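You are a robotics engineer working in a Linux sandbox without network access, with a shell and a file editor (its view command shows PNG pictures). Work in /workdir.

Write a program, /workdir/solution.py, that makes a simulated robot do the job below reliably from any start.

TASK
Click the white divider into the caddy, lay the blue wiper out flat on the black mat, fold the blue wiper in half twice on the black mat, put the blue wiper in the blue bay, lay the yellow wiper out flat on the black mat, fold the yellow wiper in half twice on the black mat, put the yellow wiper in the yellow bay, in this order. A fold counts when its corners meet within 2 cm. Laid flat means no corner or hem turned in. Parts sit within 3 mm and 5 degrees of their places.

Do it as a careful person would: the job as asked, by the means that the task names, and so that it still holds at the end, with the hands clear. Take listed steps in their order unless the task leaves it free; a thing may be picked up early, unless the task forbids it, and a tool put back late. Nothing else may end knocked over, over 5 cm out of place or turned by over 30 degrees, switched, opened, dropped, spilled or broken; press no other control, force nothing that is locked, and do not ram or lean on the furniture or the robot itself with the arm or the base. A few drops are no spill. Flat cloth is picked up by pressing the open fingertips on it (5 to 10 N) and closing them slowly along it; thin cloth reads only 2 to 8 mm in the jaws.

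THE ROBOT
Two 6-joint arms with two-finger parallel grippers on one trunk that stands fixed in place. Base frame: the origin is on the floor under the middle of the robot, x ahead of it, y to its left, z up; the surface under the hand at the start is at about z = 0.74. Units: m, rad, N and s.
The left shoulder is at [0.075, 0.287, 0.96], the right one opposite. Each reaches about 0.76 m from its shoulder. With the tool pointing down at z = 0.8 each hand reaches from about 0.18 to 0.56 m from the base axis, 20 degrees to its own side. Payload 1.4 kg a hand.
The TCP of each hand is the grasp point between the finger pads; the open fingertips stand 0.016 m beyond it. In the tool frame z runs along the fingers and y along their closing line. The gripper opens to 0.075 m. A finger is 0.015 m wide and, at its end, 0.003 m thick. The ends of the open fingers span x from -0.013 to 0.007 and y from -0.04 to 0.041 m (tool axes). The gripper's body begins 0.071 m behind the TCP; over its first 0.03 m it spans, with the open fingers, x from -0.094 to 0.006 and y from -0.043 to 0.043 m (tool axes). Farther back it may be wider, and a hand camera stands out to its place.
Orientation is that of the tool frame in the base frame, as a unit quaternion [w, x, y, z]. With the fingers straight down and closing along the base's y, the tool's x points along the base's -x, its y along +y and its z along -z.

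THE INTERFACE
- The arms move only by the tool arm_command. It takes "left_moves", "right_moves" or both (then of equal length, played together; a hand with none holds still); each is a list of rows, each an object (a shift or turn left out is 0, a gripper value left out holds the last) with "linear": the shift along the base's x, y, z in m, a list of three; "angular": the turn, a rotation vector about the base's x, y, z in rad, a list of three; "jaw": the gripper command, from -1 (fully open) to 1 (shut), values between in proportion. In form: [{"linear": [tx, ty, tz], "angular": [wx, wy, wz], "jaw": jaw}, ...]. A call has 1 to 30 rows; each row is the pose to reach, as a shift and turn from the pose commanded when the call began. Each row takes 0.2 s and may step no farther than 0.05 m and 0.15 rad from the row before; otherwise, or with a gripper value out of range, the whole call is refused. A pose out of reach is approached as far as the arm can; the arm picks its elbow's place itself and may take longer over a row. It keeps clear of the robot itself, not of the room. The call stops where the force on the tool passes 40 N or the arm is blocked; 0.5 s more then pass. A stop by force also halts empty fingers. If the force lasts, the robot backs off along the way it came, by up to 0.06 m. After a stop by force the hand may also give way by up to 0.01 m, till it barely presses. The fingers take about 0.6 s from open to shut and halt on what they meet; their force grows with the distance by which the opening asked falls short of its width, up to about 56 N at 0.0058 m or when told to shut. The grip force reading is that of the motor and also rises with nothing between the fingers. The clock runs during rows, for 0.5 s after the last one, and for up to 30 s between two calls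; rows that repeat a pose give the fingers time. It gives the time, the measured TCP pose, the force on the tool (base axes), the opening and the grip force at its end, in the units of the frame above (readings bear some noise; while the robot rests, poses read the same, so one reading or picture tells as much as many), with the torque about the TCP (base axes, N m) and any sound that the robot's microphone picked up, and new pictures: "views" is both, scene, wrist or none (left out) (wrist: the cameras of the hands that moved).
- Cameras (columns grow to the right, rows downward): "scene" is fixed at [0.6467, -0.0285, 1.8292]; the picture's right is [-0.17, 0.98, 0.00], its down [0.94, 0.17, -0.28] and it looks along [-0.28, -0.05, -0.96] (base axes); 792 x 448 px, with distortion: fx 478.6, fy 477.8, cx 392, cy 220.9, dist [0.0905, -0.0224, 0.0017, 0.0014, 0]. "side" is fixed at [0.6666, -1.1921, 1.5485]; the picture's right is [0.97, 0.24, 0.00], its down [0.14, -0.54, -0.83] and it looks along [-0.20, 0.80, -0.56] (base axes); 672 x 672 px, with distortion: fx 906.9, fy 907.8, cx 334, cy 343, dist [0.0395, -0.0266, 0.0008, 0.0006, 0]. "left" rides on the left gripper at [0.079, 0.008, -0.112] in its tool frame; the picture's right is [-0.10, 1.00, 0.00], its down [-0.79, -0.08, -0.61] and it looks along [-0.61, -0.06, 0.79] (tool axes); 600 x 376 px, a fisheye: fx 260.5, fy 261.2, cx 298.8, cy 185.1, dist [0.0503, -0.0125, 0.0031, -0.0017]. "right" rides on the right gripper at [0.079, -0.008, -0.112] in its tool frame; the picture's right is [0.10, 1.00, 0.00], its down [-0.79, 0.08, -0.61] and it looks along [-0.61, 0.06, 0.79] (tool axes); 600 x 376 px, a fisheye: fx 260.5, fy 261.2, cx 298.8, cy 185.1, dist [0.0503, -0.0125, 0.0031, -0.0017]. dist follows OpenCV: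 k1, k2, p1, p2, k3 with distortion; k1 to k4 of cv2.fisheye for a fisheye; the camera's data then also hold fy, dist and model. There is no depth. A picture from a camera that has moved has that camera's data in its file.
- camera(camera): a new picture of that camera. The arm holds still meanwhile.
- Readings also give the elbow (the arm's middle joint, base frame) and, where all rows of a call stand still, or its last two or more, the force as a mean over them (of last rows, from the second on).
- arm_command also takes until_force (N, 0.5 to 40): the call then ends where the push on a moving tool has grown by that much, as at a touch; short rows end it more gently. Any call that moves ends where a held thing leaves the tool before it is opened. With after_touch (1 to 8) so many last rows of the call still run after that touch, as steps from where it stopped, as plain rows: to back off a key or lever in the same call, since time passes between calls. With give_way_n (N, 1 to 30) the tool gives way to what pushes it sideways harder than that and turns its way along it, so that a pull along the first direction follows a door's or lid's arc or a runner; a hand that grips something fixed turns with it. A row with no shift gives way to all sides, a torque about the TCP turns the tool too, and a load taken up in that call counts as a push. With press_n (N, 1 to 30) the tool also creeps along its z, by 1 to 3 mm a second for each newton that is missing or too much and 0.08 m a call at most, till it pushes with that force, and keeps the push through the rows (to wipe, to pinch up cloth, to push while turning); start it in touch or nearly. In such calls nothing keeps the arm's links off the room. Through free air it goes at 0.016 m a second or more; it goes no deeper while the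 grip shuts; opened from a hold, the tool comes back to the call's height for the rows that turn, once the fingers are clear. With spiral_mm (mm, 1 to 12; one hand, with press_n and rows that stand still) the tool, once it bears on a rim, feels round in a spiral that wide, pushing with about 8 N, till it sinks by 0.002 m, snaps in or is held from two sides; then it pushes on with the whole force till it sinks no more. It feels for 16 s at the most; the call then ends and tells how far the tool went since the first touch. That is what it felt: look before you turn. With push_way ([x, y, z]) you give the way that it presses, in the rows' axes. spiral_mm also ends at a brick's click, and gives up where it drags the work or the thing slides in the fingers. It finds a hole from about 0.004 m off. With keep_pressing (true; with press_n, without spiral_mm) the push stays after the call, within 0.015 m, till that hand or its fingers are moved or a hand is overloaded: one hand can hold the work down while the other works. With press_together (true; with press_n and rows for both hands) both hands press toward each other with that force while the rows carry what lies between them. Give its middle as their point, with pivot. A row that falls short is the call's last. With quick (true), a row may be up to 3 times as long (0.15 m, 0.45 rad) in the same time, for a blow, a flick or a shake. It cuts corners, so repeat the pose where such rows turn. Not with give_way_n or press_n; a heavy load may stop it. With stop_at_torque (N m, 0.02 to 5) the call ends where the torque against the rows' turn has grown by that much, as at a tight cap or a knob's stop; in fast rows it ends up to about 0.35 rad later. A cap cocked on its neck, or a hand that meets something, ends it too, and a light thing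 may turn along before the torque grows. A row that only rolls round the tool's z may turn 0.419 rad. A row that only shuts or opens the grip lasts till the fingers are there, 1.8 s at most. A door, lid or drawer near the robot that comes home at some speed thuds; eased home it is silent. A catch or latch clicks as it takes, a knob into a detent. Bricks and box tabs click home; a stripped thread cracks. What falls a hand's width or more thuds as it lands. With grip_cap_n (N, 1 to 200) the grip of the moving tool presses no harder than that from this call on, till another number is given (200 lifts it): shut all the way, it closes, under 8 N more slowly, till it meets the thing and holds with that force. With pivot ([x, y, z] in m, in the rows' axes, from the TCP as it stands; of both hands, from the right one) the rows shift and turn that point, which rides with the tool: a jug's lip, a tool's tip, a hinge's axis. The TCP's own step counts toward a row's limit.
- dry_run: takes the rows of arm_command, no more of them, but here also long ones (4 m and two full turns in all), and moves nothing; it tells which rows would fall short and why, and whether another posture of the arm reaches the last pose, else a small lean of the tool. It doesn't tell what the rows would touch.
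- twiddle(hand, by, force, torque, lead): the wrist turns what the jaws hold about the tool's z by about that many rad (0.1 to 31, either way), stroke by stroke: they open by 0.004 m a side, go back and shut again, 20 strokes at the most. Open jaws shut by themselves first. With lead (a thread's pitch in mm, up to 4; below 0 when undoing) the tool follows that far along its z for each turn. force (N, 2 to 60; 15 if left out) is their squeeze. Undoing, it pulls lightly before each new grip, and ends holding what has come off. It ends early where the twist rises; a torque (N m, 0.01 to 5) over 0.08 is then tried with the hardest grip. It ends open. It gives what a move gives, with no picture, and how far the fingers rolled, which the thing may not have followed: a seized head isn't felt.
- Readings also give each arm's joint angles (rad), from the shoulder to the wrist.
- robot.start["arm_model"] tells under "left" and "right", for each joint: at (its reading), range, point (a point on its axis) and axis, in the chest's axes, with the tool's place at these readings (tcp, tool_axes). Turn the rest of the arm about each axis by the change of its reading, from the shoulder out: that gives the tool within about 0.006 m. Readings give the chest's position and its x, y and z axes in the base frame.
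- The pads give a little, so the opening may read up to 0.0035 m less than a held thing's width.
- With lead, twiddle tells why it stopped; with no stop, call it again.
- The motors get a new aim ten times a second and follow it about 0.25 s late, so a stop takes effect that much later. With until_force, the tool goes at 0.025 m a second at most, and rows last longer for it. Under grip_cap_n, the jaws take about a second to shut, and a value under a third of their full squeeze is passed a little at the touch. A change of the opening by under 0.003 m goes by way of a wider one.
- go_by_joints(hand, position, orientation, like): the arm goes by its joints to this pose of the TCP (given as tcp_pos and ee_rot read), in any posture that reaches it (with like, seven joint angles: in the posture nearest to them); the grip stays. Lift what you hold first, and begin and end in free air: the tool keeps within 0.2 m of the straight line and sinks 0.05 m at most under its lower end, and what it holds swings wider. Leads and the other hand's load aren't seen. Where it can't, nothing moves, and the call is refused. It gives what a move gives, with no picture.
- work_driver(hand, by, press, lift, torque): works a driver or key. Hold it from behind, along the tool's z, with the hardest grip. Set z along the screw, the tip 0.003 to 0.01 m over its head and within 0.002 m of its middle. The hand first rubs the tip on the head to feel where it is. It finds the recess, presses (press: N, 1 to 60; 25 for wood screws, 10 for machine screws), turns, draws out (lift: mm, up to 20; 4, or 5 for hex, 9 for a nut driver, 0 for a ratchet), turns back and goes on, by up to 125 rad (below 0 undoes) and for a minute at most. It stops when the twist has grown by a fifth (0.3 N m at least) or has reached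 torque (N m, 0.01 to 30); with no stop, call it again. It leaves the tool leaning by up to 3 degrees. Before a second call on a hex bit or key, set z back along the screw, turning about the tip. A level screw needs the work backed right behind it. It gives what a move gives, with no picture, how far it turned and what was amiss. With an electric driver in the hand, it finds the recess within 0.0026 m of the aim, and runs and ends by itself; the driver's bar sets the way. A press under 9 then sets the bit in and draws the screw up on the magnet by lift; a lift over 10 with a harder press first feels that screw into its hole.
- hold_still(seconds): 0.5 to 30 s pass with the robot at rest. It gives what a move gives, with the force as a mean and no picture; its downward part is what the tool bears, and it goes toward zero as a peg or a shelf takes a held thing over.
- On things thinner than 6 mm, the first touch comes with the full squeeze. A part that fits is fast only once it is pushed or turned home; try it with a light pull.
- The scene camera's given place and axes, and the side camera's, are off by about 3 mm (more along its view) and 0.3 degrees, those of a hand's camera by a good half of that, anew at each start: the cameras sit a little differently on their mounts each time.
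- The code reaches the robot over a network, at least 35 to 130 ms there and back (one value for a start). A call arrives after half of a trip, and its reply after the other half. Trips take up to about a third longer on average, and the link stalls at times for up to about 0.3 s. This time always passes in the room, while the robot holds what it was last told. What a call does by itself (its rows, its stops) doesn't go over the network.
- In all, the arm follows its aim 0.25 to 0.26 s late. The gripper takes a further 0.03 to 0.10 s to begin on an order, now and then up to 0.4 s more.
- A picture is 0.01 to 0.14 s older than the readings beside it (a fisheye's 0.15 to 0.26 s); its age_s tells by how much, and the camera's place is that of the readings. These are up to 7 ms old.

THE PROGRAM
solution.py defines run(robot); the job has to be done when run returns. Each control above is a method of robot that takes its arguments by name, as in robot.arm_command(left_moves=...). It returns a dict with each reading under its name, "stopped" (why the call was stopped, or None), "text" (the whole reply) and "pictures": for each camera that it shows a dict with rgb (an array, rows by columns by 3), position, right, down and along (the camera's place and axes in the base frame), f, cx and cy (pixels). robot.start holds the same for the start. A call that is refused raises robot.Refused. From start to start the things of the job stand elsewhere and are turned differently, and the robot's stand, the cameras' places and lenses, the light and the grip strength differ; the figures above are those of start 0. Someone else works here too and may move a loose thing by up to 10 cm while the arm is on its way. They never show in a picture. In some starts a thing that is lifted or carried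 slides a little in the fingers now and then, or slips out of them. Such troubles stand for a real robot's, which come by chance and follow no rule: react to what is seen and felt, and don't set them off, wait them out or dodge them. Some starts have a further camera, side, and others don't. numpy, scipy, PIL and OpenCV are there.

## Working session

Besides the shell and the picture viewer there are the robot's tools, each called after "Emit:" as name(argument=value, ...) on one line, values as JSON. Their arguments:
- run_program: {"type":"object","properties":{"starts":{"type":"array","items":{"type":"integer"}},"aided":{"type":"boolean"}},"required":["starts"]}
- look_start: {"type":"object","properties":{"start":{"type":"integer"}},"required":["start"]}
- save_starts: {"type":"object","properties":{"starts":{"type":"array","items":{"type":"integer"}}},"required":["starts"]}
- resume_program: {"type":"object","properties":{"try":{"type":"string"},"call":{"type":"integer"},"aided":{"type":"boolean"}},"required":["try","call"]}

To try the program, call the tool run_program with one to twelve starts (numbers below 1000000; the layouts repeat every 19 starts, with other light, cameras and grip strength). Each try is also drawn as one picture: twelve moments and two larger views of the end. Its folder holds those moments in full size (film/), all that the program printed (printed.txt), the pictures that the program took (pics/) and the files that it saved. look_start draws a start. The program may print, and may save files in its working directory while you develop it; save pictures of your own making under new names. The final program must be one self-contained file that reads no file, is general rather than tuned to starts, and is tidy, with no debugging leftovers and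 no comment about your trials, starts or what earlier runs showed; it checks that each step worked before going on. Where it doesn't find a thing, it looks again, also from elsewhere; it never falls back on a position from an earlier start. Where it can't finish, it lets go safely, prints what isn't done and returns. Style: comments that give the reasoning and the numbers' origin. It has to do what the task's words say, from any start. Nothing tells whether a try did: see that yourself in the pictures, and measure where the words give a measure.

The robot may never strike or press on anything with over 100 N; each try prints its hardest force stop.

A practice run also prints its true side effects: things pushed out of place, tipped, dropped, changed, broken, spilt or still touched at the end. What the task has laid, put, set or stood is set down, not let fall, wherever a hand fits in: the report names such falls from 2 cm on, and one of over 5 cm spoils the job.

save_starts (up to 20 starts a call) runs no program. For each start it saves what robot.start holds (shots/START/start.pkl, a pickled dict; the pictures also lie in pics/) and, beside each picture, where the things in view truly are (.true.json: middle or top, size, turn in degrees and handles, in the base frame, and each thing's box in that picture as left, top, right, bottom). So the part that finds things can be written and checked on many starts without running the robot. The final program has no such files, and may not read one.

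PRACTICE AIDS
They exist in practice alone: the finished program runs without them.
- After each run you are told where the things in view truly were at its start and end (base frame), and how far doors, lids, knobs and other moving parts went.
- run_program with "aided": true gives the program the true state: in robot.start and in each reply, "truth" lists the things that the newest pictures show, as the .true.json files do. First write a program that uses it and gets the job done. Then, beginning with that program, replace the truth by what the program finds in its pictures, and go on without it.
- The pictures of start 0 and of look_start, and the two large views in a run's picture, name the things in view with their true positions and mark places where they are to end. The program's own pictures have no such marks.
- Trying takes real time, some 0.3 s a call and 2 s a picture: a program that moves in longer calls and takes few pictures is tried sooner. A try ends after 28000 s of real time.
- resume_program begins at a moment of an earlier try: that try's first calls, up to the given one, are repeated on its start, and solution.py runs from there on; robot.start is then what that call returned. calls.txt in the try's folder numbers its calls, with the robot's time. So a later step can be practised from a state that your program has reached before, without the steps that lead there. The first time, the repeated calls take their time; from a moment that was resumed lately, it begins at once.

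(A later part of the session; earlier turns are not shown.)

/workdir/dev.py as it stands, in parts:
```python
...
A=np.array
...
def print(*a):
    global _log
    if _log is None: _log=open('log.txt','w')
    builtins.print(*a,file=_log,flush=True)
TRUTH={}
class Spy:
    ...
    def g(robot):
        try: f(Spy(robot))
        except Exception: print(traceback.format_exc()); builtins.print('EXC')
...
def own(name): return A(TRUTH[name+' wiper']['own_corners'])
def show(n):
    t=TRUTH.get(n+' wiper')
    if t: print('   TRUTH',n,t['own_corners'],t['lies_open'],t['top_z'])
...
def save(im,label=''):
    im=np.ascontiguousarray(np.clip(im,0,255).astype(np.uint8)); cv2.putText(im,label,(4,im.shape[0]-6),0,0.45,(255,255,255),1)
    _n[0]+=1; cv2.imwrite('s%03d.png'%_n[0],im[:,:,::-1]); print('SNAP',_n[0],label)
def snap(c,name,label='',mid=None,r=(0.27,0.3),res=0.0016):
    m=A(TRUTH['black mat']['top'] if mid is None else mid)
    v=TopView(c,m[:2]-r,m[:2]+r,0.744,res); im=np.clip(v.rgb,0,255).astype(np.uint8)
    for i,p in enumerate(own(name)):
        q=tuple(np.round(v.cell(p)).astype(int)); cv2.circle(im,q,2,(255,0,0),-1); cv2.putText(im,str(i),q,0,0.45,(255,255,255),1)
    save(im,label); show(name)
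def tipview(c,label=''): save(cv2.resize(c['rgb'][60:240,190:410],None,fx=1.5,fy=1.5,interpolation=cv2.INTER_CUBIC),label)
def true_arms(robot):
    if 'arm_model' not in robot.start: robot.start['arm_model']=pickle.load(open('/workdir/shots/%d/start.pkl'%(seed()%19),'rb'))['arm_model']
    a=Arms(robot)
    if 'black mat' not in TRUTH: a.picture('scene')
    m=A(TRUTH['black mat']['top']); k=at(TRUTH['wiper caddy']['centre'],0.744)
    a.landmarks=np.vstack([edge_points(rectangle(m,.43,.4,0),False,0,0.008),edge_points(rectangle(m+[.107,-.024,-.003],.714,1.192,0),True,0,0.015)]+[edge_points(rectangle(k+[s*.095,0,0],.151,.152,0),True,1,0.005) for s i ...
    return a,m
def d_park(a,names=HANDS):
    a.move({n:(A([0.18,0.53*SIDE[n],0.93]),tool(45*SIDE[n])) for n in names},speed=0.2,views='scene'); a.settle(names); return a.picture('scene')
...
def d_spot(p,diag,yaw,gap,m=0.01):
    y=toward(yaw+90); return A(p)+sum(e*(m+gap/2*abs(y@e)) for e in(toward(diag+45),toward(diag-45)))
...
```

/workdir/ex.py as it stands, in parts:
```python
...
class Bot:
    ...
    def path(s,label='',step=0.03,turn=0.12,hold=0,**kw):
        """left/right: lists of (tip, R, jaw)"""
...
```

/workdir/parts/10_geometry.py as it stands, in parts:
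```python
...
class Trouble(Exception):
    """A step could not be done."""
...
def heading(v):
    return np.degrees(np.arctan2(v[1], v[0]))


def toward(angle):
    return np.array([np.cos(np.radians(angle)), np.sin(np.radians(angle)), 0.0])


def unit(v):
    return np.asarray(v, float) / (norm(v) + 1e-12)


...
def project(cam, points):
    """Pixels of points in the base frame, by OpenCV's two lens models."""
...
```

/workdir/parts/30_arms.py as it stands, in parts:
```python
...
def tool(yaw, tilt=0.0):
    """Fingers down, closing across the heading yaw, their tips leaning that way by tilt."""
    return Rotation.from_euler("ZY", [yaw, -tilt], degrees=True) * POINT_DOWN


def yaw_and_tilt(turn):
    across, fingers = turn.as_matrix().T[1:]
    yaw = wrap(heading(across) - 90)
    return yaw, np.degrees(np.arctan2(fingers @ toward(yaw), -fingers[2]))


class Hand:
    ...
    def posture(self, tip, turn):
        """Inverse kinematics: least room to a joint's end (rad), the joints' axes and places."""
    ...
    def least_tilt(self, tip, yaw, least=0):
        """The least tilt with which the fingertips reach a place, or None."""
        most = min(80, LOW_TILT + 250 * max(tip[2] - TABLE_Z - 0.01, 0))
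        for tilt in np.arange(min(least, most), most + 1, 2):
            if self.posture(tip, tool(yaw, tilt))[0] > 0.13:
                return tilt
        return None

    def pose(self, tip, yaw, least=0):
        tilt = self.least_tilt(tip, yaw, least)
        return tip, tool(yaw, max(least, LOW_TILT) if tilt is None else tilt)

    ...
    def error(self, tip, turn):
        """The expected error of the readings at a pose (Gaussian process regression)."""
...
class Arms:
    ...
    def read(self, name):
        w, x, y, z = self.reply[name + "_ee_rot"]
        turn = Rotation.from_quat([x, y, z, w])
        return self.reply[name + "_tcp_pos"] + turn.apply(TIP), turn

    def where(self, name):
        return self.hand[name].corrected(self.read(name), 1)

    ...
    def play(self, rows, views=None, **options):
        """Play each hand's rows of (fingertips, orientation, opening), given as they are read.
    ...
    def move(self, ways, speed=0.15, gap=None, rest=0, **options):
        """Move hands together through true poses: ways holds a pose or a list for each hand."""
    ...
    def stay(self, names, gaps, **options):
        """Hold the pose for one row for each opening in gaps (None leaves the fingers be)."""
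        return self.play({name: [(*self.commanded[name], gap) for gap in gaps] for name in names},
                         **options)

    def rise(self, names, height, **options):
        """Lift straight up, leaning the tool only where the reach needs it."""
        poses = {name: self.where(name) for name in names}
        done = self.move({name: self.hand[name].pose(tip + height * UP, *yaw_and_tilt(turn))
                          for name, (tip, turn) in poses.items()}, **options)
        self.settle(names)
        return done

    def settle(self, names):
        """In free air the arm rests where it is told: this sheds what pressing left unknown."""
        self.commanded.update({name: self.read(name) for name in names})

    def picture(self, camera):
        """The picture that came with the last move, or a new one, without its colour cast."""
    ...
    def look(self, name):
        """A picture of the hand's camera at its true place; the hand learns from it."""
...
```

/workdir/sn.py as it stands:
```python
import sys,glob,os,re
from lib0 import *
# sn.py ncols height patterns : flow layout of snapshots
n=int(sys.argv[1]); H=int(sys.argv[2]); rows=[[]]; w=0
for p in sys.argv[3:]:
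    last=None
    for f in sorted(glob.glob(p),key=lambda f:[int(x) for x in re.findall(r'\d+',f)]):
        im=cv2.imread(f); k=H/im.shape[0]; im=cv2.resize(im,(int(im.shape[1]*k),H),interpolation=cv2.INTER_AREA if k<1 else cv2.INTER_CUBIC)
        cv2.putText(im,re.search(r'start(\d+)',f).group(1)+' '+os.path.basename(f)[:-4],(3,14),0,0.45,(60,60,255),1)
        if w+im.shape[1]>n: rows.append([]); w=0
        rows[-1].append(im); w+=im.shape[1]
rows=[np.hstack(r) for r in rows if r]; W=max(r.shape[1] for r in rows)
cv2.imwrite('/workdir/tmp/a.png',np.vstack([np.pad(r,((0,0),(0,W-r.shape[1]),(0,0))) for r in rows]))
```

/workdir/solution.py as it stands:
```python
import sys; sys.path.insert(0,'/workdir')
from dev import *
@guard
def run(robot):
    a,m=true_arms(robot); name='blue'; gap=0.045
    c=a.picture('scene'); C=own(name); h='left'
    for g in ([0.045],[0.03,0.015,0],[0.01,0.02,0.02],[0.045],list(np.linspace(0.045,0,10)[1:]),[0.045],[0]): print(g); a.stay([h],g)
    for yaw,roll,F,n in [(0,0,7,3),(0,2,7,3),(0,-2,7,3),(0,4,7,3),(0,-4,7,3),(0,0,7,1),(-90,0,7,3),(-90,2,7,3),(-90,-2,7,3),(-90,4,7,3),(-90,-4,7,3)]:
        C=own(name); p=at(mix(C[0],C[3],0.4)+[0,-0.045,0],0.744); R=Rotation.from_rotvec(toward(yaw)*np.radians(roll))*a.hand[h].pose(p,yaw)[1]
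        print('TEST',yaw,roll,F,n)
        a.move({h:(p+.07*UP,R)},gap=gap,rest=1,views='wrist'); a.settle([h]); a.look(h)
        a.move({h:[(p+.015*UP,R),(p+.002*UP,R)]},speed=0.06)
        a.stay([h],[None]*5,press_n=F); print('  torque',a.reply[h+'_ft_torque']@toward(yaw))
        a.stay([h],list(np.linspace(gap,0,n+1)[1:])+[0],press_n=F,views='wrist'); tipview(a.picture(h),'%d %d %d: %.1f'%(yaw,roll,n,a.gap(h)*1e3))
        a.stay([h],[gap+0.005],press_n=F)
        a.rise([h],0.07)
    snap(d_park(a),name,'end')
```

```bash
cd /workdir; python3 sn.py 1950 200 'runs/011*/s*.png'; cat runs/011*/log.txt | grep -vE "SNAP|rise|look|^#[0-9]+  t" | cut -c1-150
```

```text
[0.045]
#2 stay t100(+1.0) | l [0.3229, -0.0121, 0.8303] F[-1.44, 2.02, 0.31] gap 44.7 g0
[0.03, 0.015, 0]
#3 stay t102(+1.4) | l [0.3224, -0.0114, 0.8292] F[0.01, 0.17, -0.25] gap 0.1 g43
[0.01, 0.02, 0.02]
#4 stay t103(+1.4) | l [0.3225, -0.0113, 0.8292] F[-0.02, 0.26, -0.23] gap 20.0 g0
[0.045]
#5 stay t104(+1.0) | l [0.3225, -0.0113, 0.8292] F[-0.02, 0.15, -0.02] gap 45.1 g0
[np.float64(0.04), np.float64(0.034999999999999996), np.float64(0.03), np.float64(0.024999999999999998), np.float64(0.019999999999999997), np.float64(
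#6 stay t108(+3.6) | l [0.3227, -0.0111, 0.8291] F[0.02, -0.13, -0.06] gap 0.0 g42
[0.045]
#7 stay t109(+1.2) | l [0.3228, -0.0111, 0.8292] F[-0.11, -0.17, -0.05] gap 44.4 g0
[0]
#8 stay t110(+1.3) | l [0.3228, -0.0111, 0.8292] F[-0.23, -0.01, 0.02] gap 0.1 g42
TEST 0 0 7 3
      >> left hand out of reach, approached as far as the arm can: row 3 (row 3: the arm would meet the other arm; short by 0.003 m and 0.07 rad)
      >> the left forearm leant on something, up to 5 N
      >> left hand out of reach, approached as far as the arm can: row 1 (row 1: the arm would meet the other arm; short by 0.007 m and 0.105 rad)
#11 stay t113(+1.2) | l [0.3354, -0.0175, 0.8235] F[-0.11, 0.1, 1.53] gap 44.5 g0
      >> left hand out of reach, approached as far as the arm can: row 3 (row 3: the arm would meet the robot's body; short by 0.0 m and 0.0 rad)
  torque 0.01
#12 stay t115(+2.0) | l [0.3345, -0.0176, 0.8174] F[-0.18, -0.4, 0.96] gap 0.0 g43
#13 stay t116(+1.3) | l [0.3349, -0.0177, 0.8087] F[0.0, 0.1, 2.0] gap 50.6 g0
      >> left hand out of reach, approached as far as the arm can: row 1 (row 1: the arm would meet the other arm; short by 0.021 m and 0.017 rad)
TEST 0 2 7 3
      >> left hand out of reach, approached as far as the arm can: row 1 (row 1: the arm would meet the other arm; short by 0.005 m and 0.105 rad)
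      >> left hand out of reach, approached as far as the arm can: row 1 (row 1: the arm would meet the other arm; short by 0.006 m and 0.105 rad)
#17 stay t121(+1.6) | l [0.3346, -0.0174, 0.7968] F[-0.63, 0.18, 0.9] gap 44.6 g0
  torque 0.02
#18 stay t123(+2.0) | l [0.3345, -0.0177, 0.7867] F[-1.11, 1.48, 0.83] gap 0.0 g43
#19 stay t124(+1.3) | l [0.3349, -0.018, 0.7784] F[0.2, 0.1, 1.3] gap 49.7 g0
TEST 0 -2 7 3
      >> left hand out of reach, approached as far as the arm can: row 1 (row 1: the arm would meet the other arm; short by 0.004 m and 0.07 rad)
      >> left hand out of reach, approached as far as the arm can: row 1 (row 1: the arm would meet the other arm; short by 0.009 m and 0.122 rad)
#23 stay t128(+0.8) | l [0.3347, -0.0183, 0.8478] F[-1.8, 1.5, 0.0] gap 44.5 g0
      >> left hand out of reach, approached as far as the arm can: row 1 (row 1: the arm would meet the robot's body; short by 0.0 m and 0.0 rad)
  torque 0.01
#24 stay t130(+2.0) | l [0.3349, -0.0187, 0.8396] F[-0.14, -0.15, 0.89] gap 0.2 g42
#25 stay t132(+1.3) | l [0.3358, -0.0182, 0.8305] F[-3.9, 3.6, 1.1] gap 49.6 g0
      >> the left forearm leant on something, up to 6 N
      >> left hand out of reach, approached as far as the arm can: row 2 (row 2: the arm would meet the other arm; short by 0.021 m and 0.0 rad)
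TEST 0 4 7 3
      >> left hand out of reach, approached as far as the arm can: row 1 (row 1: the arm would meet the other arm; short by 0.005 m and 0.105 rad)
      >> left hand out of reach, approached as far as the arm can: row 1 (row 1: the arm would meet the other arm; short by 0.009 m and 0.122 rad)
#29 stay t136(+0.9) | l [0.3367, -0.0188, 0.8538] F[0.2, 0.6, 1.2] gap 44.8 g0
      >> left hand out of reach, approached as far as the arm can: row 1 (row 1: the arm would meet the robot's body; short by 0.0 m and 0.0 rad)
  torque -0.01
#30 stay t137(+1.6) | l [0.3372, -0.0187, 0.8491] F[-0.58, 0.45, 0.47] gap 0.0 g42
#31 stay t138(+1.2) | l [0.3372, -0.0184, 0.8415] F[-0.6, 1.2, 1.7] gap 50.2 g0
      >> the left forearm leant on something, up to 5 N
      >> left hand out of reach, approached as far as the arm can: row 2 (row 2: the arm would meet the other arm; short by 0.019 m and 0.0 rad)
TEST 0 -4 7 3
      >> left hand out of reach, approached as far as the arm can: row 1 (row 1: the arm would meet the other arm; short by 0.005 m and 0.087 rad)
      >> the left forearm leant on something, up to 5 N
      >> left hand out of reach, approached as far as the arm can: row 1 (row 1: the arm would meet the other arm; short by 0.01 m and 0.122 rad)
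#35 stay t142(+0.8) | l [0.3389, -0.0179, 0.8628] F[0.3, -0.4, 1.3] gap 45.4 g0
      >> left hand out of reach, approached as far as the arm can: row 1 (row 1: the arm would meet the robot's body; short by 0.0 m and 0.0 rad)
  torque 0.07
#36 stay t144(+1.6) | l [0.3392, -0.018, 0.8572] F[-0.69, 0.73, 0.95] gap 0.0 g41
      >> the left forearm leant on something, up to 7 N
#37 stay t145(+1.2) | l [0.3397, -0.0183, 0.8549] F[-0.4, 1.1, 0.4] gap 50.3 g0
      >> the left forearm leant on something, up to 5 N
      >> left hand out of reach, approached as far as the arm can: row 2 (row 2: the arm would meet the other arm; short by 0.023 m and 0.0 rad)
TEST 0 0 7 1
      >> left hand out of reach, approached as far as the arm can: row 1 (row 1: the arm would meet the other arm; short by 0.004 m and 0.07 rad)
      >> left hand out of reach, approached as far as the arm can: row 1 (row 1: the arm would meet the other arm; short by 0.011 m and 0.105 rad)
#41 stay t149(+0.8) | l [0.3424, -0.0189, 0.8744] F[0.4, -0.8, -0.9] gap 45.3 g0
      >> left hand out of reach, approached as far as the arm can: row 1 (row 1: the arm would meet the robot's body; short by 0.0 m and 0.0 rad)
  torque 0.01
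#42 stay t150(+1.2) | l [0.3429, -0.0193, 0.8722] F[-0.1, -0.09, 0.66] gap 0.0 g42
#43 stay t152(+1.2) | l [0.3421, -0.0182, 0.8708] F[1.2, -2.0, 0.0] gap 49.6 g0
      >> left hand out of reach, approached as far as the arm can: row 1 (row 1: the arm would meet the robot's body; short by 0.0 m and 0.0 rad)
TEST -90 0 7 3
      >> left hand out of reach, approached as far as the arm can: row 3 (row 3: the arm would meet the other arm; short by 0.011 m and 0.035 rad)
      >> left hand out of reach, approached as far as the arm can: row 1 (row 1: the arm would meet the other arm; short by 0.011 m and 0.017 rad)
#47 stay t156(+0.8) | l [0.3723, -0.0302, 0.8857] F[-1.2, 0.1, -0.1] gap 44.9 g0
      >> left hand out of reach, approached as far as the arm can: row 1 (row 1: the arm would meet the robot's body; short by 0.0 m and 0.0 rad)
  torque -0.04
#48 stay t157(+1.2) | l [0.3737, -0.0304, 0.8834] F[1.44, -1.71, 0.42] gap 14.7 g0
      >> left hand out of reach, approached as far as the arm can: row 2 (row 2: the arm would meet the robot's body; short by 0.0 m and 0.0 rad)
#49 stay t158(+1.1) | l [0.3733, -0.0305, 0.8838] F[-1.2, 1.9, 0.1] gap 49.8 g0
      >> left hand out of reach, approached as far as the arm can: row 1 (row 1: the arm would meet the robot's body; short by 0.0 m and 0.0 rad)
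TEST -90 2 7 3
      >> left hand out of reach, approached as far as the arm can: row 4 (row 4: the arm would meet the other arm; short by 0.021 m and 0.052 rad)
      >> left hand out of reach, approached as far as the arm can: row 1 (row 1: the arm would meet the other arm; short by 0.011 m and 0.017 rad)
#53 stay t162(+0.9) | l [0.3899, -0.0373, 0.8779] F[-1.7, 3.6, -0.7] gap 44.6 g0
      >> left hand out of reach, approached as far as the arm can: row 1 (row 1: the arm would meet the robot's body; short by 0.0 m and 0.0 rad)
  torque -0.02
#54 stay t164(+1.6) | l [0.391, -0.0376, 0.8756] F[-2.31, 2.79, -0.33] gap 0.0 g42
      >> left hand out of reach, approached as far as the arm can: row 4 (row 4: the arm would meet the robot's body; short by 0.0 m and 0.0 rad)
#55 stay t165(+1.2) | l [0.3908, -0.0369, 0.8744] F[1.0, -2.6, 0.7] gap 49.7 g0
      >> left hand out of reach, approached as far as the arm can: row 1 (row 1: the arm would meet the robot's body; short by 0.0 m and 0.0 rad)
TEST -90 -2 7 3
      >> left hand out of reach, approached as far as the arm can: row 3 (row 3: the arm would meet the other arm; short by 0.014 m and 0.035 rad)
      >> left hand out of reach, approached as far as the arm can: row 1 (row 1: the arm would meet the other arm; short by 0.01 m and 0.017 rad)
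#59 stay t169(+0.8) | l [0.3965, -0.0412, 0.8724] F[1.4, -1.0, 0.6] gap 45.0 g0
      >> left hand out of reach, approached as far as the arm can: row 1 (row 1: the arm would meet the robot's body; short by 0.0 m and 0.0 rad)
  torque 0.03
#60 stay t171(+2.0) | l [0.3975, -0.0416, 0.8732] F[-1.53, 1.91, -0.29] gap 0.0 g43
      >> left hand out of reach, approached as far as the arm can: row 4 (row 4: the arm would meet the robot's body; short by 0.0 m and 0.0 rad)
#61 stay t173(+1.2) | l [0.3978, -0.0415, 0.8717] F[-0.4, 0.1, 0.1] gap 49.6 g0
      >> left hand out of reach, approached as far as the arm can: row 1 (row 1: the arm would meet the robot's body; short by 0.0 m and 0.0 rad)
TEST -90 4 7 3
      >> left hand out of reach, approached as far as the arm can: row 3 (row 3: the arm would meet the other arm; short by 0.013 m and 0.035 rad)
      >> left hand out of reach, approached as far as the arm can: row 1 (row 1: the arm would meet the other arm; short by 0.012 m and 0.017 rad)
#65 stay t177(+0.8) | l [0.3958, -0.0423, 0.8751] F[-1.3, 2.7, 0.1] gap 44.9 g0
      >> left hand out of reach, approached as far as the arm can: row 1 (row 1: the arm would meet the robot's body; short by 0.0 m and 0.0 rad)
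  torque -0.03
#66 stay t179(+2.0) | l [0.396, -0.0414, 0.872] F[1.07, -1.56, 0.24] gap 0.0 g42
      >> left hand out of reach, approached as far as the arm can: row 4 (row 4: the arm would meet the robot's body; short by 0.0 m and 0.0 rad)
#67 stay t180(+1.2) | l [0.3966, -0.0419, 0.8736] F[-1.2, 2.0, -1.1] gap 49.8 g0
      >> left hand out of reach, approached as far as the arm can: row 1 (row 1: the arm would meet the robot's body; short by 0.0 m and 0.0 rad)
TEST -90 -4 7 3
      >> left hand out of reach, approached as far as the arm can: row 3 (row 3: the arm would meet the other arm; short by 0.013 m and 0.035 rad)
      >> left hand out of reach, approached as far as the arm can: row 1 (row 1: the arm would meet the other arm; short by 0.007 m and 0.0 rad)
#71 stay t184(+0.8) | l [0.398, -0.0423, 0.8696] F[-0.8, 1.4, 1.2] gap 44.7 g0
      >> left hand out of reach, approached as far as the arm can: row 1 (row 1: the arm would meet the robot's body; short by 0.0 m and 0.0 rad)
  torque -0.01
#72 stay t186(+2.1) | l [0.3987, -0.0414, 0.8666] F[0.62, -0.36, -0.08] gap 0.0 g42
      >> left hand out of reach, approached as far as the arm can: row 4 (row 4: the arm would meet the robot's body; short by 0.0 m and 0.0 rad)
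#73 stay t187(+1.2) | l [0.3985, -0.0416, 0.8671] F[-1.1, -0.1, -0.6] gap 50.2 g0
      >> left hand out of reach, approached as far as the arm can: row 1 (row 1: the arm would meet the robot's body; short by 0.0 m and 0.0 rad)
#75 d_park t193(+4.6) | l [0.1811, 0.5308, 0.9519] F[-0.3, -1.7, -1.4] gap 50.2 g0 | r [0.1781, -0.5283, 0.9447] F[-2.5, 2.8, -1.5] gap 44.7 g0
   TRUTH blue [[0.285, -0.003, 0.746], [0.33, -0.271, 0.744], [0.571, -0.286, 0.746], [0.57, -0.004, 0.744]] 0.91 0.766
```

View /workdir/tmp/a.png

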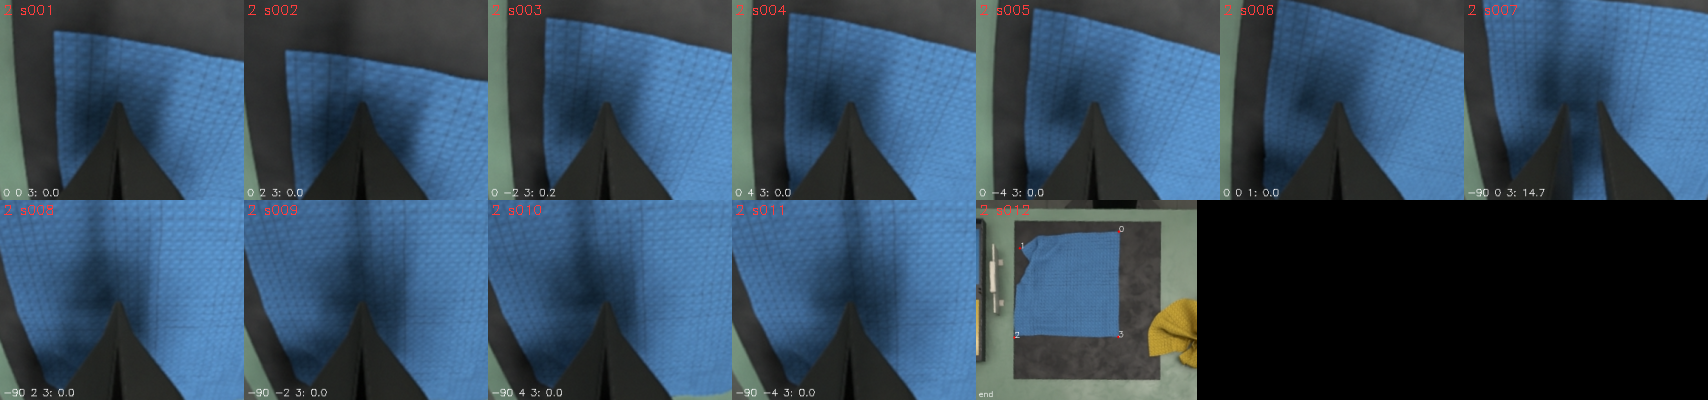

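```bash
cd /workdir; sed -i '/for g in (\[0.045\]/d' solution.py
```

```text
(no output)
```

Emit:
resume_program(try="010_start2", call=28, aided=true)

```text
start 2: the program ran to its end; ended at 223 s after 67 calls; force stops 0; side effects: none; picture: runs/012_start2/film.png
truly, at the start (base frame, m): white divider middle [0.424, -0.333, 0.771], turned 2.0 degrees; blue wiper middle [0.321, 0.248, 0.762], its own corners [[0.276, 0.338, 0.741], [0.282, 0.236, 0.741], [0.331, 0.142, 0.741], [0.39, 0.315, 0.743]], 30% lying open; black mat top [0.47, -0.09, 0.743], turned -90.0 degrees; blue bay top [0.356, -0.46, 0.744], turned -90.0 degrees; yellow wiper middle [0.576, 0.195, 0.758], its own corners [[0.566, 0.26, 0.741], [0.625, 0.181, 0.741], [0.621, 0.081, 0.744], [0.458, 0.233, 0.741]], 33% lying open; yellow bay top [0.544, -0.46, 0.744], turned -90.0 degrees; wiper caddy middle [0.45, -0.46, 0.758], turned -90.0 degrees
truly, at the end (base frame, m): white divider middle [0.424, -0.333, 0.771], turned 2.0 degrees; blue wiper middle [0.406, -0.102, 0.748], its own corners [[0.294, 0.037, 0.745], [0.309, -0.246, 0.744], [0.552, -0.221, 0.748], [0.495, 0.052, 0.744]], 79% lying open; black mat top [0.47, -0.09, 0.743], turned -90.0 degrees; blue bay top [0.356, -0.46, 0.744], turned -90.0 degrees; yellow wiper middle [0.576, 0.195, 0.758], its own corners [[0.566, 0.26, 0.741], [0.625, 0.181, 0.741], [0.621, 0.081, 0.744], [0.458, 0.233, 0.741]], 33% lying open; yellow bay top [0.544, -0.46, 0.744], turned -90.0 degrees; wiper caddy middle [0.45, -0.46, 0.758], turned -90.0 degrees; folded blue t-shirt middle [0.452, 0.801, 0.769], turned -89.0 degrees; folded blue t-shirt middle [0.46, 0.792, 0.749], turned -91.0 degrees
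```

```bash
cd /workdir; python3 sn.py 1950 200 'runs/012*/s*.png'; cat runs/012*/log.txt | grep -vE "SNAP|rise|look|^#[0-9]+  t" | cut -c1-110 | head -70
```

```text
TEST 0 0 7 3
#3 stay t104(+1.6) | l [0.4, -0.0475, 0.7611] F[0.14, 0.36, 6.8] gap 45.1 g0
  torque 0.21
#4 stay t106(+2.2) | l [0.3982, -0.0454, 0.7608] F[-0.14, 1.39, 8.24] gap 1.8 g55
#5 stay t107(+1.0) | l [0.3996, -0.0536, 0.7613] F[-3.2, -0.2, 8.4] gap 50.2 g0
TEST 0 2 7 3
#9 stay t113(+1.6) | l [0.4012, -0.0423, 0.7616] F[-1.49, 1.4, 7.64] gap 45.1 g0
  torque -0.17
#10 stay t115(+2.0) | l [0.4009, -0.0448, 0.7607] F[0.19, 0.06, 8.95] gap 1.8 g55
#11 stay t116(+1.2) | l [0.3987, -0.0371, 0.7626] F[3.0, -0.2, 10.9] gap 49.8 g0
TEST 0 -2 7 3
#15 stay t122(+1.6) | l [0.3955, -0.0389, 0.7611] F[1.88, -1.17, 8.74] gap 45.2 g0
  torque 0.16
#16 stay t128(+6.4) | l [0.3942, -0.0368, 0.7609] F[2.13, 0.18, 8.75] gap 1.6 g55
#17 stay t130(+1.2) | l [0.3957, -0.0467, 0.7614] F[2.5, -3.2, 10.8] gap 49.9 g0
TEST 0 4 7 3
#21 stay t135(+1.6) | l [0.3953, -0.0343, 0.7631] F[1.33, -0.4, 8.16] gap 45.3 g0
  torque -0.23
#22 stay t142(+7.0) | l [0.3951, -0.0357, 0.7618] F[1.61, -1.45, 8.55] gap 2.0 g56
#23 stay t144(+1.2) | l [0.3924, -0.027, 0.764] F[3.3, 0.5, 9.0] gap 49.8 g0
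TEST 0 -4 7 3
#27 stay t150(+1.6) | l [0.3981, -0.0322, 0.7619] F[0.55, -0.1, 7.55] gap 45.3 g0
  torque 0.25
#28 stay t156(+6.8) | l [0.3956, -0.0319, 0.7605] F[0.17, 0.94, 8.71] gap 1.7 g55
#29 stay t158(+1.2) | l [0.3978, -0.0432, 0.7622] F[-2.2, 0.4, 8.9] gap 49.5 g0
TEST 0 0 7 1
#33 stay t164(+1.6) | l [0.3976, -0.0311, 0.7609] F[0.88, -0.9, 6.83] gap 44.7 g0
  torque 0.18
#34 stay t166(+2.0) | l [0.3946, -0.0301, 0.7607] F[-2.26, 2.54, 8.35] gap 1.9 g55
#35 stay t167(+1.3) | l [0.3964, -0.0383, 0.7611] F[-2.2, -0.5, 8.3] gap 50.4 g0
TEST -90 0 7 3
#39 stay t175(+1.6) | l [0.3956, -0.0236, 0.7636] F[-0.34, 0.04, 6.54] gap 45.5 g0
  torque -0.08
#40 stay t178(+2.6) | l [0.396, -0.0217, 0.7639] F[0.95, -1.78, 8.99] gap 2.1 g55
#41 stay t179(+1.3) | l [0.4006, -0.0229, 0.7642] F[2.7, -2.5, 8.7] gap 49.9 g0
TEST -90 2 7 3
#45 stay t185(+1.7) | l [0.3944, -0.016, 0.7643] F[0.05, -0.58, 6.94] gap 45.3 g0
  torque -0.23
#46 stay t187(+2.2) | l [0.3916, -0.0145, 0.7637] F[-2.56, 1.27, 8.19] gap 2.2 g55
#47 stay t188(+1.2) | l [0.4047, -0.0162, 0.7656] F[3.1, -1.9, 10.4] gap 49.8 g0
TEST -90 -2 7 3
#51 stay t194(+1.6) | l [0.3948, -0.0098, 0.7646] F[-1.27, -0.14, 6.45] gap 45.1 g0
  torque 0.17
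#52 stay t197(+2.6) | l [0.3979, -0.0101, 0.7636] F[-1.06, 0.58, 8.43] gap 2.2 g55
#53 stay t198(+1.2) | l [0.3894, -0.0073, 0.7647] F[-0.5, -2.2, 10.6] gap 49.2 g0
TEST -90 4 7 3
#57 stay t204(+1.6) | l [0.3847, -0.0126, 0.7654] F[-0.85, 0.62, 7.0] gap 44.5 g0
  torque -0.2
#58 stay t206(+2.4) | l [0.3864, -0.0125, 0.7637] F[-1.0, -0.01, 8.19] gap 2.0 g55
#59 stay t208(+1.3) | l [0.3961, -0.0139, 0.7666] F[2.1, -2.0, 10.2] gap 50.1 g0
TEST -90 -4 7 3
#63 stay t214(+1.7) | l [0.3807, -0.0021, 0.765] F[0.06, -1.07, 7.25] gap 45.4 g0
  torque 0.17
#64 stay t216(+2.4) | l [0.3834, -0.0023, 0.7636] F[0.04, -0.15, 8.16] gap 2.0 g55
#65 stay t217(+1.0) | l [0.3724, 0.0008, 0.766] F[-3.3, -0.3, 9.9] gap 50.2 g0
#67 d_park t223(+4.7) | l [0.1728, 0.5411, 0.9624] F[-0.9, 2.2, 0.3] gap 50.6 g0 | r [0.1756, -0.5288, 0.9462]
   TRUTH blue [[0.294, 0.037, 0.745], [0.309, -0.246, 0.744], [0.552, -0.221, 0.748], [0.495, 0.052, 0.744]] 0
```

View /workdir/tmp/a.png

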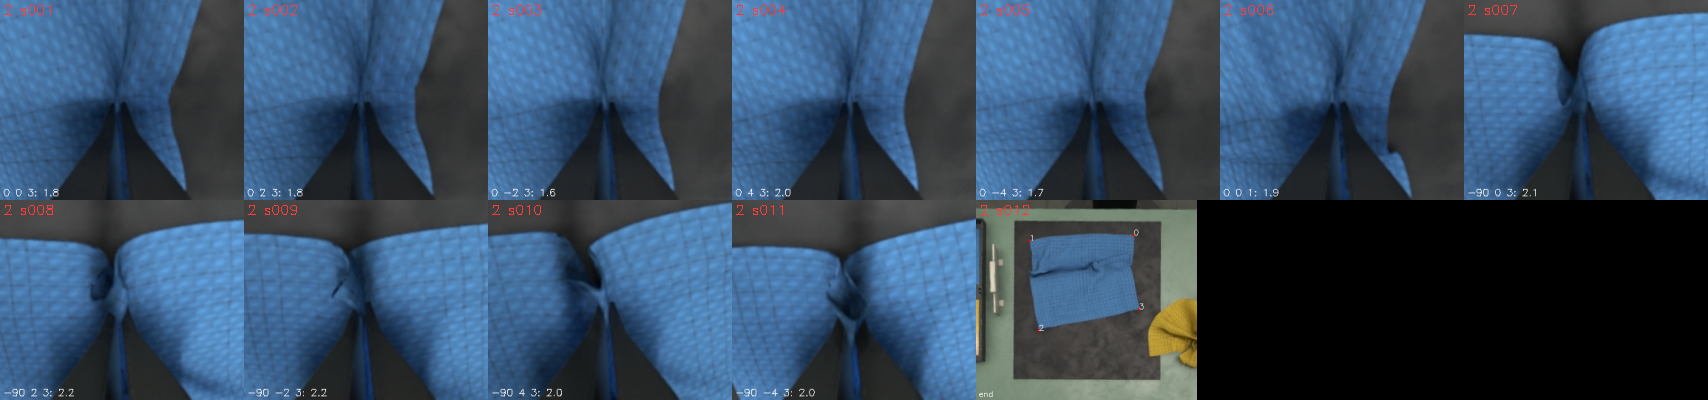

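```bash
cd /workdir; cat >> dev.py <<'E'
def must(ok):
    if not ok: raise Trouble('short')
def d_down(a,P,gap,F,hover=0.07):
    must(a.move({h:a.hand[h].pose(p+hover*UP,*yaw_and_tilt(R)) for h,(p,R) in P.items()},gap=gap,rest=1,views='wrist')); a.settle(P); [a.look(h) for h in P]
    must(a.move({h:[(p+.015*UP,R),(p+.002*UP,R)] for h,(p,R) in P.items()},speed=0.06))
    a.stay(P,[None]*4,press_n=F)
def d_slide(a,G,F=3,gap=0.01):
    """G: hand -> (point, yaw, shift)"""
    P={h:a.hand[h].pose(at(g[0],0.744),g[1]) for h,g in G.items()}
    d_down(a,P,gap,F)
    a.move({h:(a.where(h)[0]+G[h][2],a.where(h)[1]) for h in G},speed=0.04,press_n=F); a.rise(G,0.07)
def d_shut(a,names,gap,F=7,shift=None,n=4):
    if shift is None: a.stay(names,[gap/2,0,0],press_n=F)
    else: a.play({h:[(a.commanded[h][0]+shift[h]*min(k/n,1),a.commanded[h][1],gap*max(1-k/n,0)) for k in range(1,n+3)] for h in names},press_n=F)
E
cat > solution.py <<'E'
import sys; sys.path.insert(0,'/workdir')
from dev import *
@guard
def run(robot):
    a,m=true_arms(robot); name='blue'
    c=a.picture('scene'); C=own(name)
    d_slide(a,{'left':(mix(C[0],C[3],0.5)+[0,-0.025,0],-60,A([0,0.05,0]))},gap=0.06); snap(d_park(a),name); C=own(name)
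    d_slide(a,{'right':(C[1]+[0.0,0.03,0],0,A([-0.045,-0.015,0]))}); snap(d_park(a),name); C=own(name)
    d=unit(C[1]-C.mean(0))*[1,1,0]
    d_slide(a,{'right':(C[1]-0.03*d,0,0.012*d)}); snap(d_park(a),name); C=own(name)
E
cat > lg <<'E'
#!/bin/bash
# lg run [height] : sheet + short log
cd /workdir; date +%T; python3 sn.py 1950 ${2:-260} "runs/$1*/s*.png"; cat runs/$1*/log.txt | grep -E "${3:-TRUTH|>>|Trouble|Error|TEST|line }" | cut -c1-170 | head -${4:-40}; for d in runs/$1*; do tail -1 $d/calls.txt; done
E
chmod +x lg
```

```text
(no output)
```

Emit:
resume_program(try="010_start2", call=28, aided=true)

```text
start 2: the program ran to its end; ended at 133 s after 18 calls; force stops 0; side effects: none; picture: runs/013_start2/film.png
truly, at the start (base frame, m): white divider middle [0.424, -0.333, 0.771], turned 2.0 degrees; blue wiper middle [0.321, 0.248, 0.762], its own corners [[0.276, 0.338, 0.741], [0.282, 0.236, 0.741], [0.331, 0.142, 0.741], [0.39, 0.315, 0.743]], 30% lying open; black mat top [0.47, -0.09, 0.743], turned -90.0 degrees; blue bay top [0.356, -0.46, 0.744], turned -90.0 degrees; yellow wiper middle [0.576, 0.195, 0.758], its own corners [[0.566, 0.26, 0.741], [0.625, 0.181, 0.741], [0.621, 0.081, 0.744], [0.458, 0.233, 0.741]], 33% lying open; yellow bay top [0.544, -0.46, 0.744], turned -90.0 degrees; wiper caddy middle [0.45, -0.46, 0.758], turned -90.0 degrees
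truly, at the end (base frame, m): white divider middle [0.424, -0.333, 0.771], turned 2.0 degrees; blue wiper middle [0.413, -0.12, 0.745], its own corners [[0.271, 0.027, 0.745], [0.271, -0.26, 0.744], [0.554, -0.26, 0.749], [0.557, 0.019, 0.744]], 100% lying open; black mat top [0.47, -0.09, 0.743], turned -90.0 degrees; blue bay top [0.356, -0.46, 0.744], turned -90.0 degrees; yellow wiper middle [0.576, 0.195, 0.758], its own corners [[0.566, 0.26, 0.741], [0.625, 0.181, 0.741], [0.621, 0.081, 0.744], [0.458, 0.233, 0.741]], 33% lying open; yellow bay top [0.544, -0.46, 0.744], turned -90.0 degrees; wiper caddy middle [0.45, -0.46, 0.758], turned -90.0 degrees; folded blue t-shirt middle [0.452, 0.801, 0.769], turned -89.0 degrees; folded blue t-shirt middle [0.46, 0.792, 0.749], turned -91.0 degrees
```

```bash
/workdir/lg 013 330
```

```text
13:19:58
   TRUTH blue [[0.287, 0.032, 0.746], [0.314, -0.248, 0.744], [0.572, -0.249, 0.747], [0.574, 0.031, 0.744]] 0.95 0.767
   TRUTH blue [[0.271, 0.027, 0.745], [0.273, -0.259, 0.744], [0.554, -0.26, 0.749], [0.557, 0.019, 0.744]] 0.99 0.753
   TRUTH blue [[0.271, 0.027, 0.745], [0.271, -0.26, 0.744], [0.554, -0.26, 0.749], [0.557, 0.019, 0.744]] 1.0 0.751
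46 133.2 s arm_command
```

View /workdir/tmp/a.png

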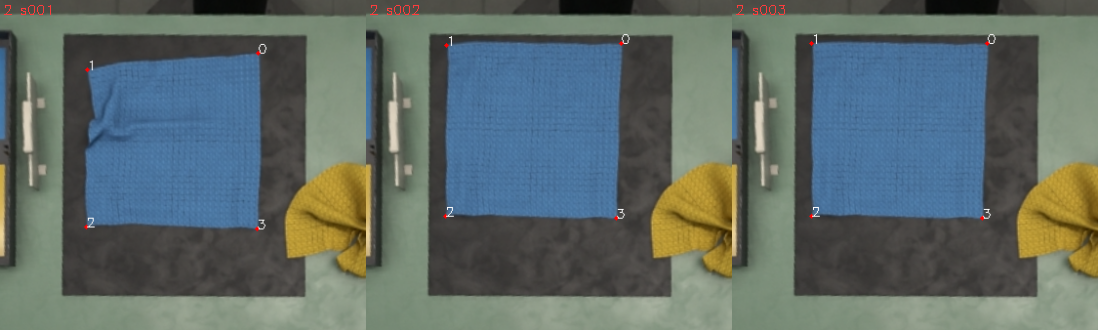

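```bash
cd /workdir; cat >> dev.py <<'E'
def d_fold1(a,name,yaw0,gap,mg=0.014,tilt=36,H=0.8,zend=0.008,over=0.0):
    C=own(name); C=C[np.argsort([heading(p-C.mean(0)) for p in C])] # near-right, far-right, far-left, near-left
    u=unit(at(C[1]+C[2]-C[0]-C[3],0)); v=np.cross(UP,u); mid=at(C.mean(0),0.744); P={}; sh={}; inner={}
    for h,i in(('left',2),('right',1)):
        s=SIDE[h]; yaw=heading(u)-yaw0*s; p=at(d_spot(C[i],heading(-u-s*v),yaw,gap,mg),0.744); P[h]=a.hand[h].pose(p,yaw)
        y=toward(yaw+90); y=y*np.sign(y@(-u-1.01*s*v)); sh[h]=y*gap/2; inner[h]=p+sh[h]
    d_down(a,P,gap,7); d_shut(a,HANDS,gap,shift={h:sh[h]*0.6 for h in HANDS}); print('TEST gaps',a.gap('left'),a.gap('right'))
    W={h:[] for h in HANDS}
    for h in HANDS:
        d=(inner[h]-mid)@u; base=inner[h]-d*u+SIDE[h]*v*0.006; y,t=yaw_and_tilt(P[h][1])
        for k in range(1,9):
            th=np.pi*k/8; W[h].append(a.hand[h].pose(base+u*(d*np.cos(th)-over*k/8)+UP*(H*d*np.sin(th)+zend*k/8),y,mix(t,tilt,k/8)))
    must(a.move({h:W[h][:4] for h in W},speed=0.1,views='wrist')); [save(a.picture(h)['rgb'][:260,100:500]) for h in HANDS]
    must(a.move({h:W[h][4:] for h in W},speed=0.1,rest=1,views='both')); [tipview(a.picture(h)) for h in HANDS]; sideview(a,name)
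    return u,v,{h:W[h][-1] for h in W}
def sideview(a,name,r=130):
    c=a.picture('side'); u,v=project(c,own(name).mean(0)).astype(int); save(cv2.resize(c['rgb'][max(v-r,0):v+r//2,max(u-r,0):u+r],None,fx=1.5,fy=1.5)); show(name)
E
cat > solution.py <<'E'
import sys; sys.path.insert(0,'/workdir')
from dev import *
@guard
def run(robot):
    a,m=true_arms(robot); name='blue'
    c=a.picture('scene'); gap=0.04
    u,v,E=d_fold1(a,name,0,gap)
    a.move({h:(p+SIDE[h]*v*0.02,R) for h,(p,R) in E.items()},gap=0.06,rest=2,views='wrist'); [tipview(a.picture(h),'open') for h in HANDS]
    a.move({h:(p+SIDE[h]*v*0.03-u*0.04+UP*0.04,R) for h,(p,R) in E.items()},speed=0.06,rest=2,views='wrist'); [tipview(a.picture(h),'off') for h in HANDS]
    a.rise(HANDS,0.05); snap(d_park(a),name); sideview(a,name)
E
```

```text
(no output)
```

Emit:
resume_program(try="013_start2", call=46, aided=true)

```text
start 2: the program ran to its end; ended at 150 s after 6 calls; force stops 0; side effects: wiper blue is still touched; picture: runs/014_start2/film.png
truly, at the start (base frame, m): white divider middle [0.424, -0.333, 0.771], turned 2.0 degrees; blue wiper middle [0.321, 0.248, 0.762], its own corners [[0.276, 0.338, 0.741], [0.282, 0.236, 0.741], [0.331, 0.142, 0.741], [0.39, 0.315, 0.743]], 30% lying open; black mat top [0.47, -0.09, 0.743], turned -90.0 degrees; blue bay top [0.356, -0.46, 0.744], turned -90.0 degrees; yellow wiper middle [0.576, 0.195, 0.758], its own corners [[0.566, 0.26, 0.741], [0.625, 0.181, 0.741], [0.621, 0.081, 0.744], [0.458, 0.233, 0.741]], 33% lying open; yellow bay top [0.544, -0.46, 0.744], turned -90.0 degrees; wiper caddy middle [0.45, -0.46, 0.758], turned -90.0 degrees
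truly, at the end (base frame, m): white divider middle [0.424, -0.333, 0.771], turned 2.0 degrees; blue wiper middle [0.32, -0.115, 0.757], its own corners [[0.284, 0.033, 0.745], [0.27, -0.253, 0.744], [0.31, -0.222, 0.773], [0.326, -0.016, 0.798]], 37% lying open; black mat top [0.47, -0.09, 0.743], turned -90.0 degrees; blue bay top [0.356, -0.46, 0.744], turned -90.0 degrees; yellow wiper middle [0.576, 0.195, 0.758], its own corners [[0.566, 0.26, 0.741], [0.625, 0.181, 0.741], [0.621, 0.081, 0.744], [0.458, 0.233, 0.741]], 33% lying open; yellow bay top [0.544, -0.46, 0.744], turned -90.0 degrees; wiper caddy middle [0.45, -0.46, 0.758], turned -90.0 degrees
EXC
```

```bash
/workdir/lg 014 260
```

```text
13:21:19
      >> left hand out of reach, approached as far as the arm can: row 4 (row 4: the arm is stretched; short by 0.001 m and 0.0 rad)
TEST gaps 0.0025 0.0029
      >> left hand out of reach, approached as far as the arm can: row 8 (row 8: the arm would meet the robot's body; short by 0.015 m and 0.017 rad)
      >> right hand out of reach, approached as far as the arm can: row 8 (row 8: the arm would meet the robot's body; short by 0.004 m and 0.0 rad)
  File "/workdir/dev.py", line 36, in g
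  File "solution.py", line 7, in run
  File "/workdir/dev.py", line 114, in d_fold1
  File "/workdir/dev.py", line 88, in must
    if not ok: raise Trouble('short')
dev.Trouble: short
52 149.7 s arm_command
```

View /workdir/tmp/a.png

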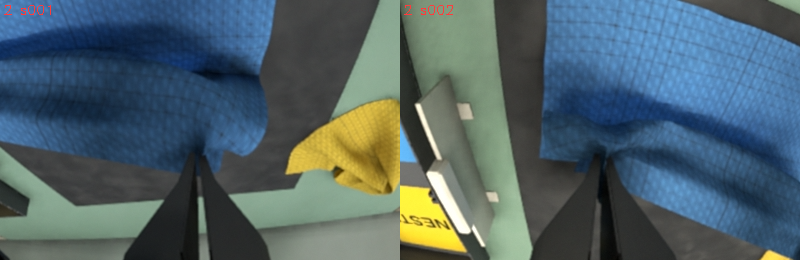

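```bash
cd /workdir; sed -i 's/d_fold1(a,name,0,gap)/d_fold1(a,name,0,gap,tilt=5)/' solution.py; python3 - <<'E'
s=open('parts/30_arms.py').read()
s=s.replace("""        for tilt in np.arange(min(least, most), most + 1, 2):
            if self.posture(tip, tool(yaw, tilt))[0] > 0.13:
""","""        error = self.error(tip, tool(yaw, least))
        read_tip, undo = tip - error[3:], Rotation.from_rotvec(-error[:3])
        for tilt in np.arange(min(least, most), most + 1, 2):
            if self.posture(read_tip, undo * tool(yaw, tilt))[0] > 0.13:
""")
open('parts/30_arms.py','w').write(s)
s=open('dev.py').read()
s=s.replace("""[a.look(h) for h in P]
    must(""","""[a.look(h) for h in P]
    for h in P: P[h]=a.hand[h].pose(P[h][0],*yaw_and_tilt(P[h][1]))
    must(""")
open('dev.py','w').write(s)
E
```

```text
(no output)
```

Emit:
resume_program(try="013_start2", call=46, aided=true)

```text
start 2: the program ran to its end; ended at 159 s after 12 calls; force stops 0; side effects: none; picture: runs/015_start2/film.png
truly, at the start (base frame, m): white divider middle [0.424, -0.333, 0.771], turned 2.0 degrees; blue wiper middle [0.321, 0.248, 0.762], its own corners [[0.276, 0.338, 0.741], [0.282, 0.236, 0.741], [0.331, 0.142, 0.741], [0.39, 0.315, 0.743]], 30% lying open; black mat top [0.47, -0.09, 0.743], turned -90.0 degrees; blue bay top [0.356, -0.46, 0.744], turned -90.0 degrees; yellow wiper middle [0.576, 0.195, 0.758], its own corners [[0.566, 0.26, 0.741], [0.625, 0.181, 0.741], [0.621, 0.081, 0.744], [0.458, 0.233, 0.741]], 33% lying open; yellow bay top [0.544, -0.46, 0.744], turned -90.0 degrees; wiper caddy middle [0.45, -0.46, 0.758], turned -90.0 degrees
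truly, at the end (base frame, m): white divider middle [0.424, -0.333, 0.771], turned 2.0 degrees; blue wiper middle [0.303, -0.111, 0.747], its own corners [[0.279, 0.036, 0.744], [0.273, -0.253, 0.744], [0.315, -0.223, 0.75], [0.287, 0.023, 0.748]], 46% lying open; black mat top [0.47, -0.09, 0.743], turned -90.0 degrees; blue bay top [0.356, -0.46, 0.744], turned -90.0 degrees; yellow wiper middle [0.576, 0.195, 0.758], its own corners [[0.566, 0.26, 0.741], [0.625, 0.181, 0.741], [0.621, 0.081, 0.744], [0.458, 0.233, 0.741]], 33% lying open; yellow bay top [0.544, -0.46, 0.744], turned -90.0 degrees; wiper caddy middle [0.45, -0.46, 0.758], turned -90.0 degrees; folded blue t-shirt middle [0.452, 0.801, 0.769], turned -89.0 degrees; folded blue t-shirt middle [0.46, 0.792, 0.749], turned -91.0 degrees
```

```bash
/workdir/lg 015 260
```

```text
13:22:16
TEST gaps 0.0027 0.0029
   TRUTH blue [[0.281, 0.027, 0.744], [0.274, -0.255, 0.744], [0.309, -0.208, 0.746], [0.294, -0.011, 0.747]] 0.41 0.769
   TRUTH blue [[0.279, 0.036, 0.744], [0.273, -0.253, 0.744], [0.315, -0.223, 0.75], [0.287, 0.023, 0.748]] 0.46 0.765
   TRUTH blue [[0.279, 0.036, 0.744], [0.273, -0.253, 0.744], [0.315, -0.223, 0.75], [0.287, 0.023, 0.748]] 0.46 0.765
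58 158.5 s camera
```

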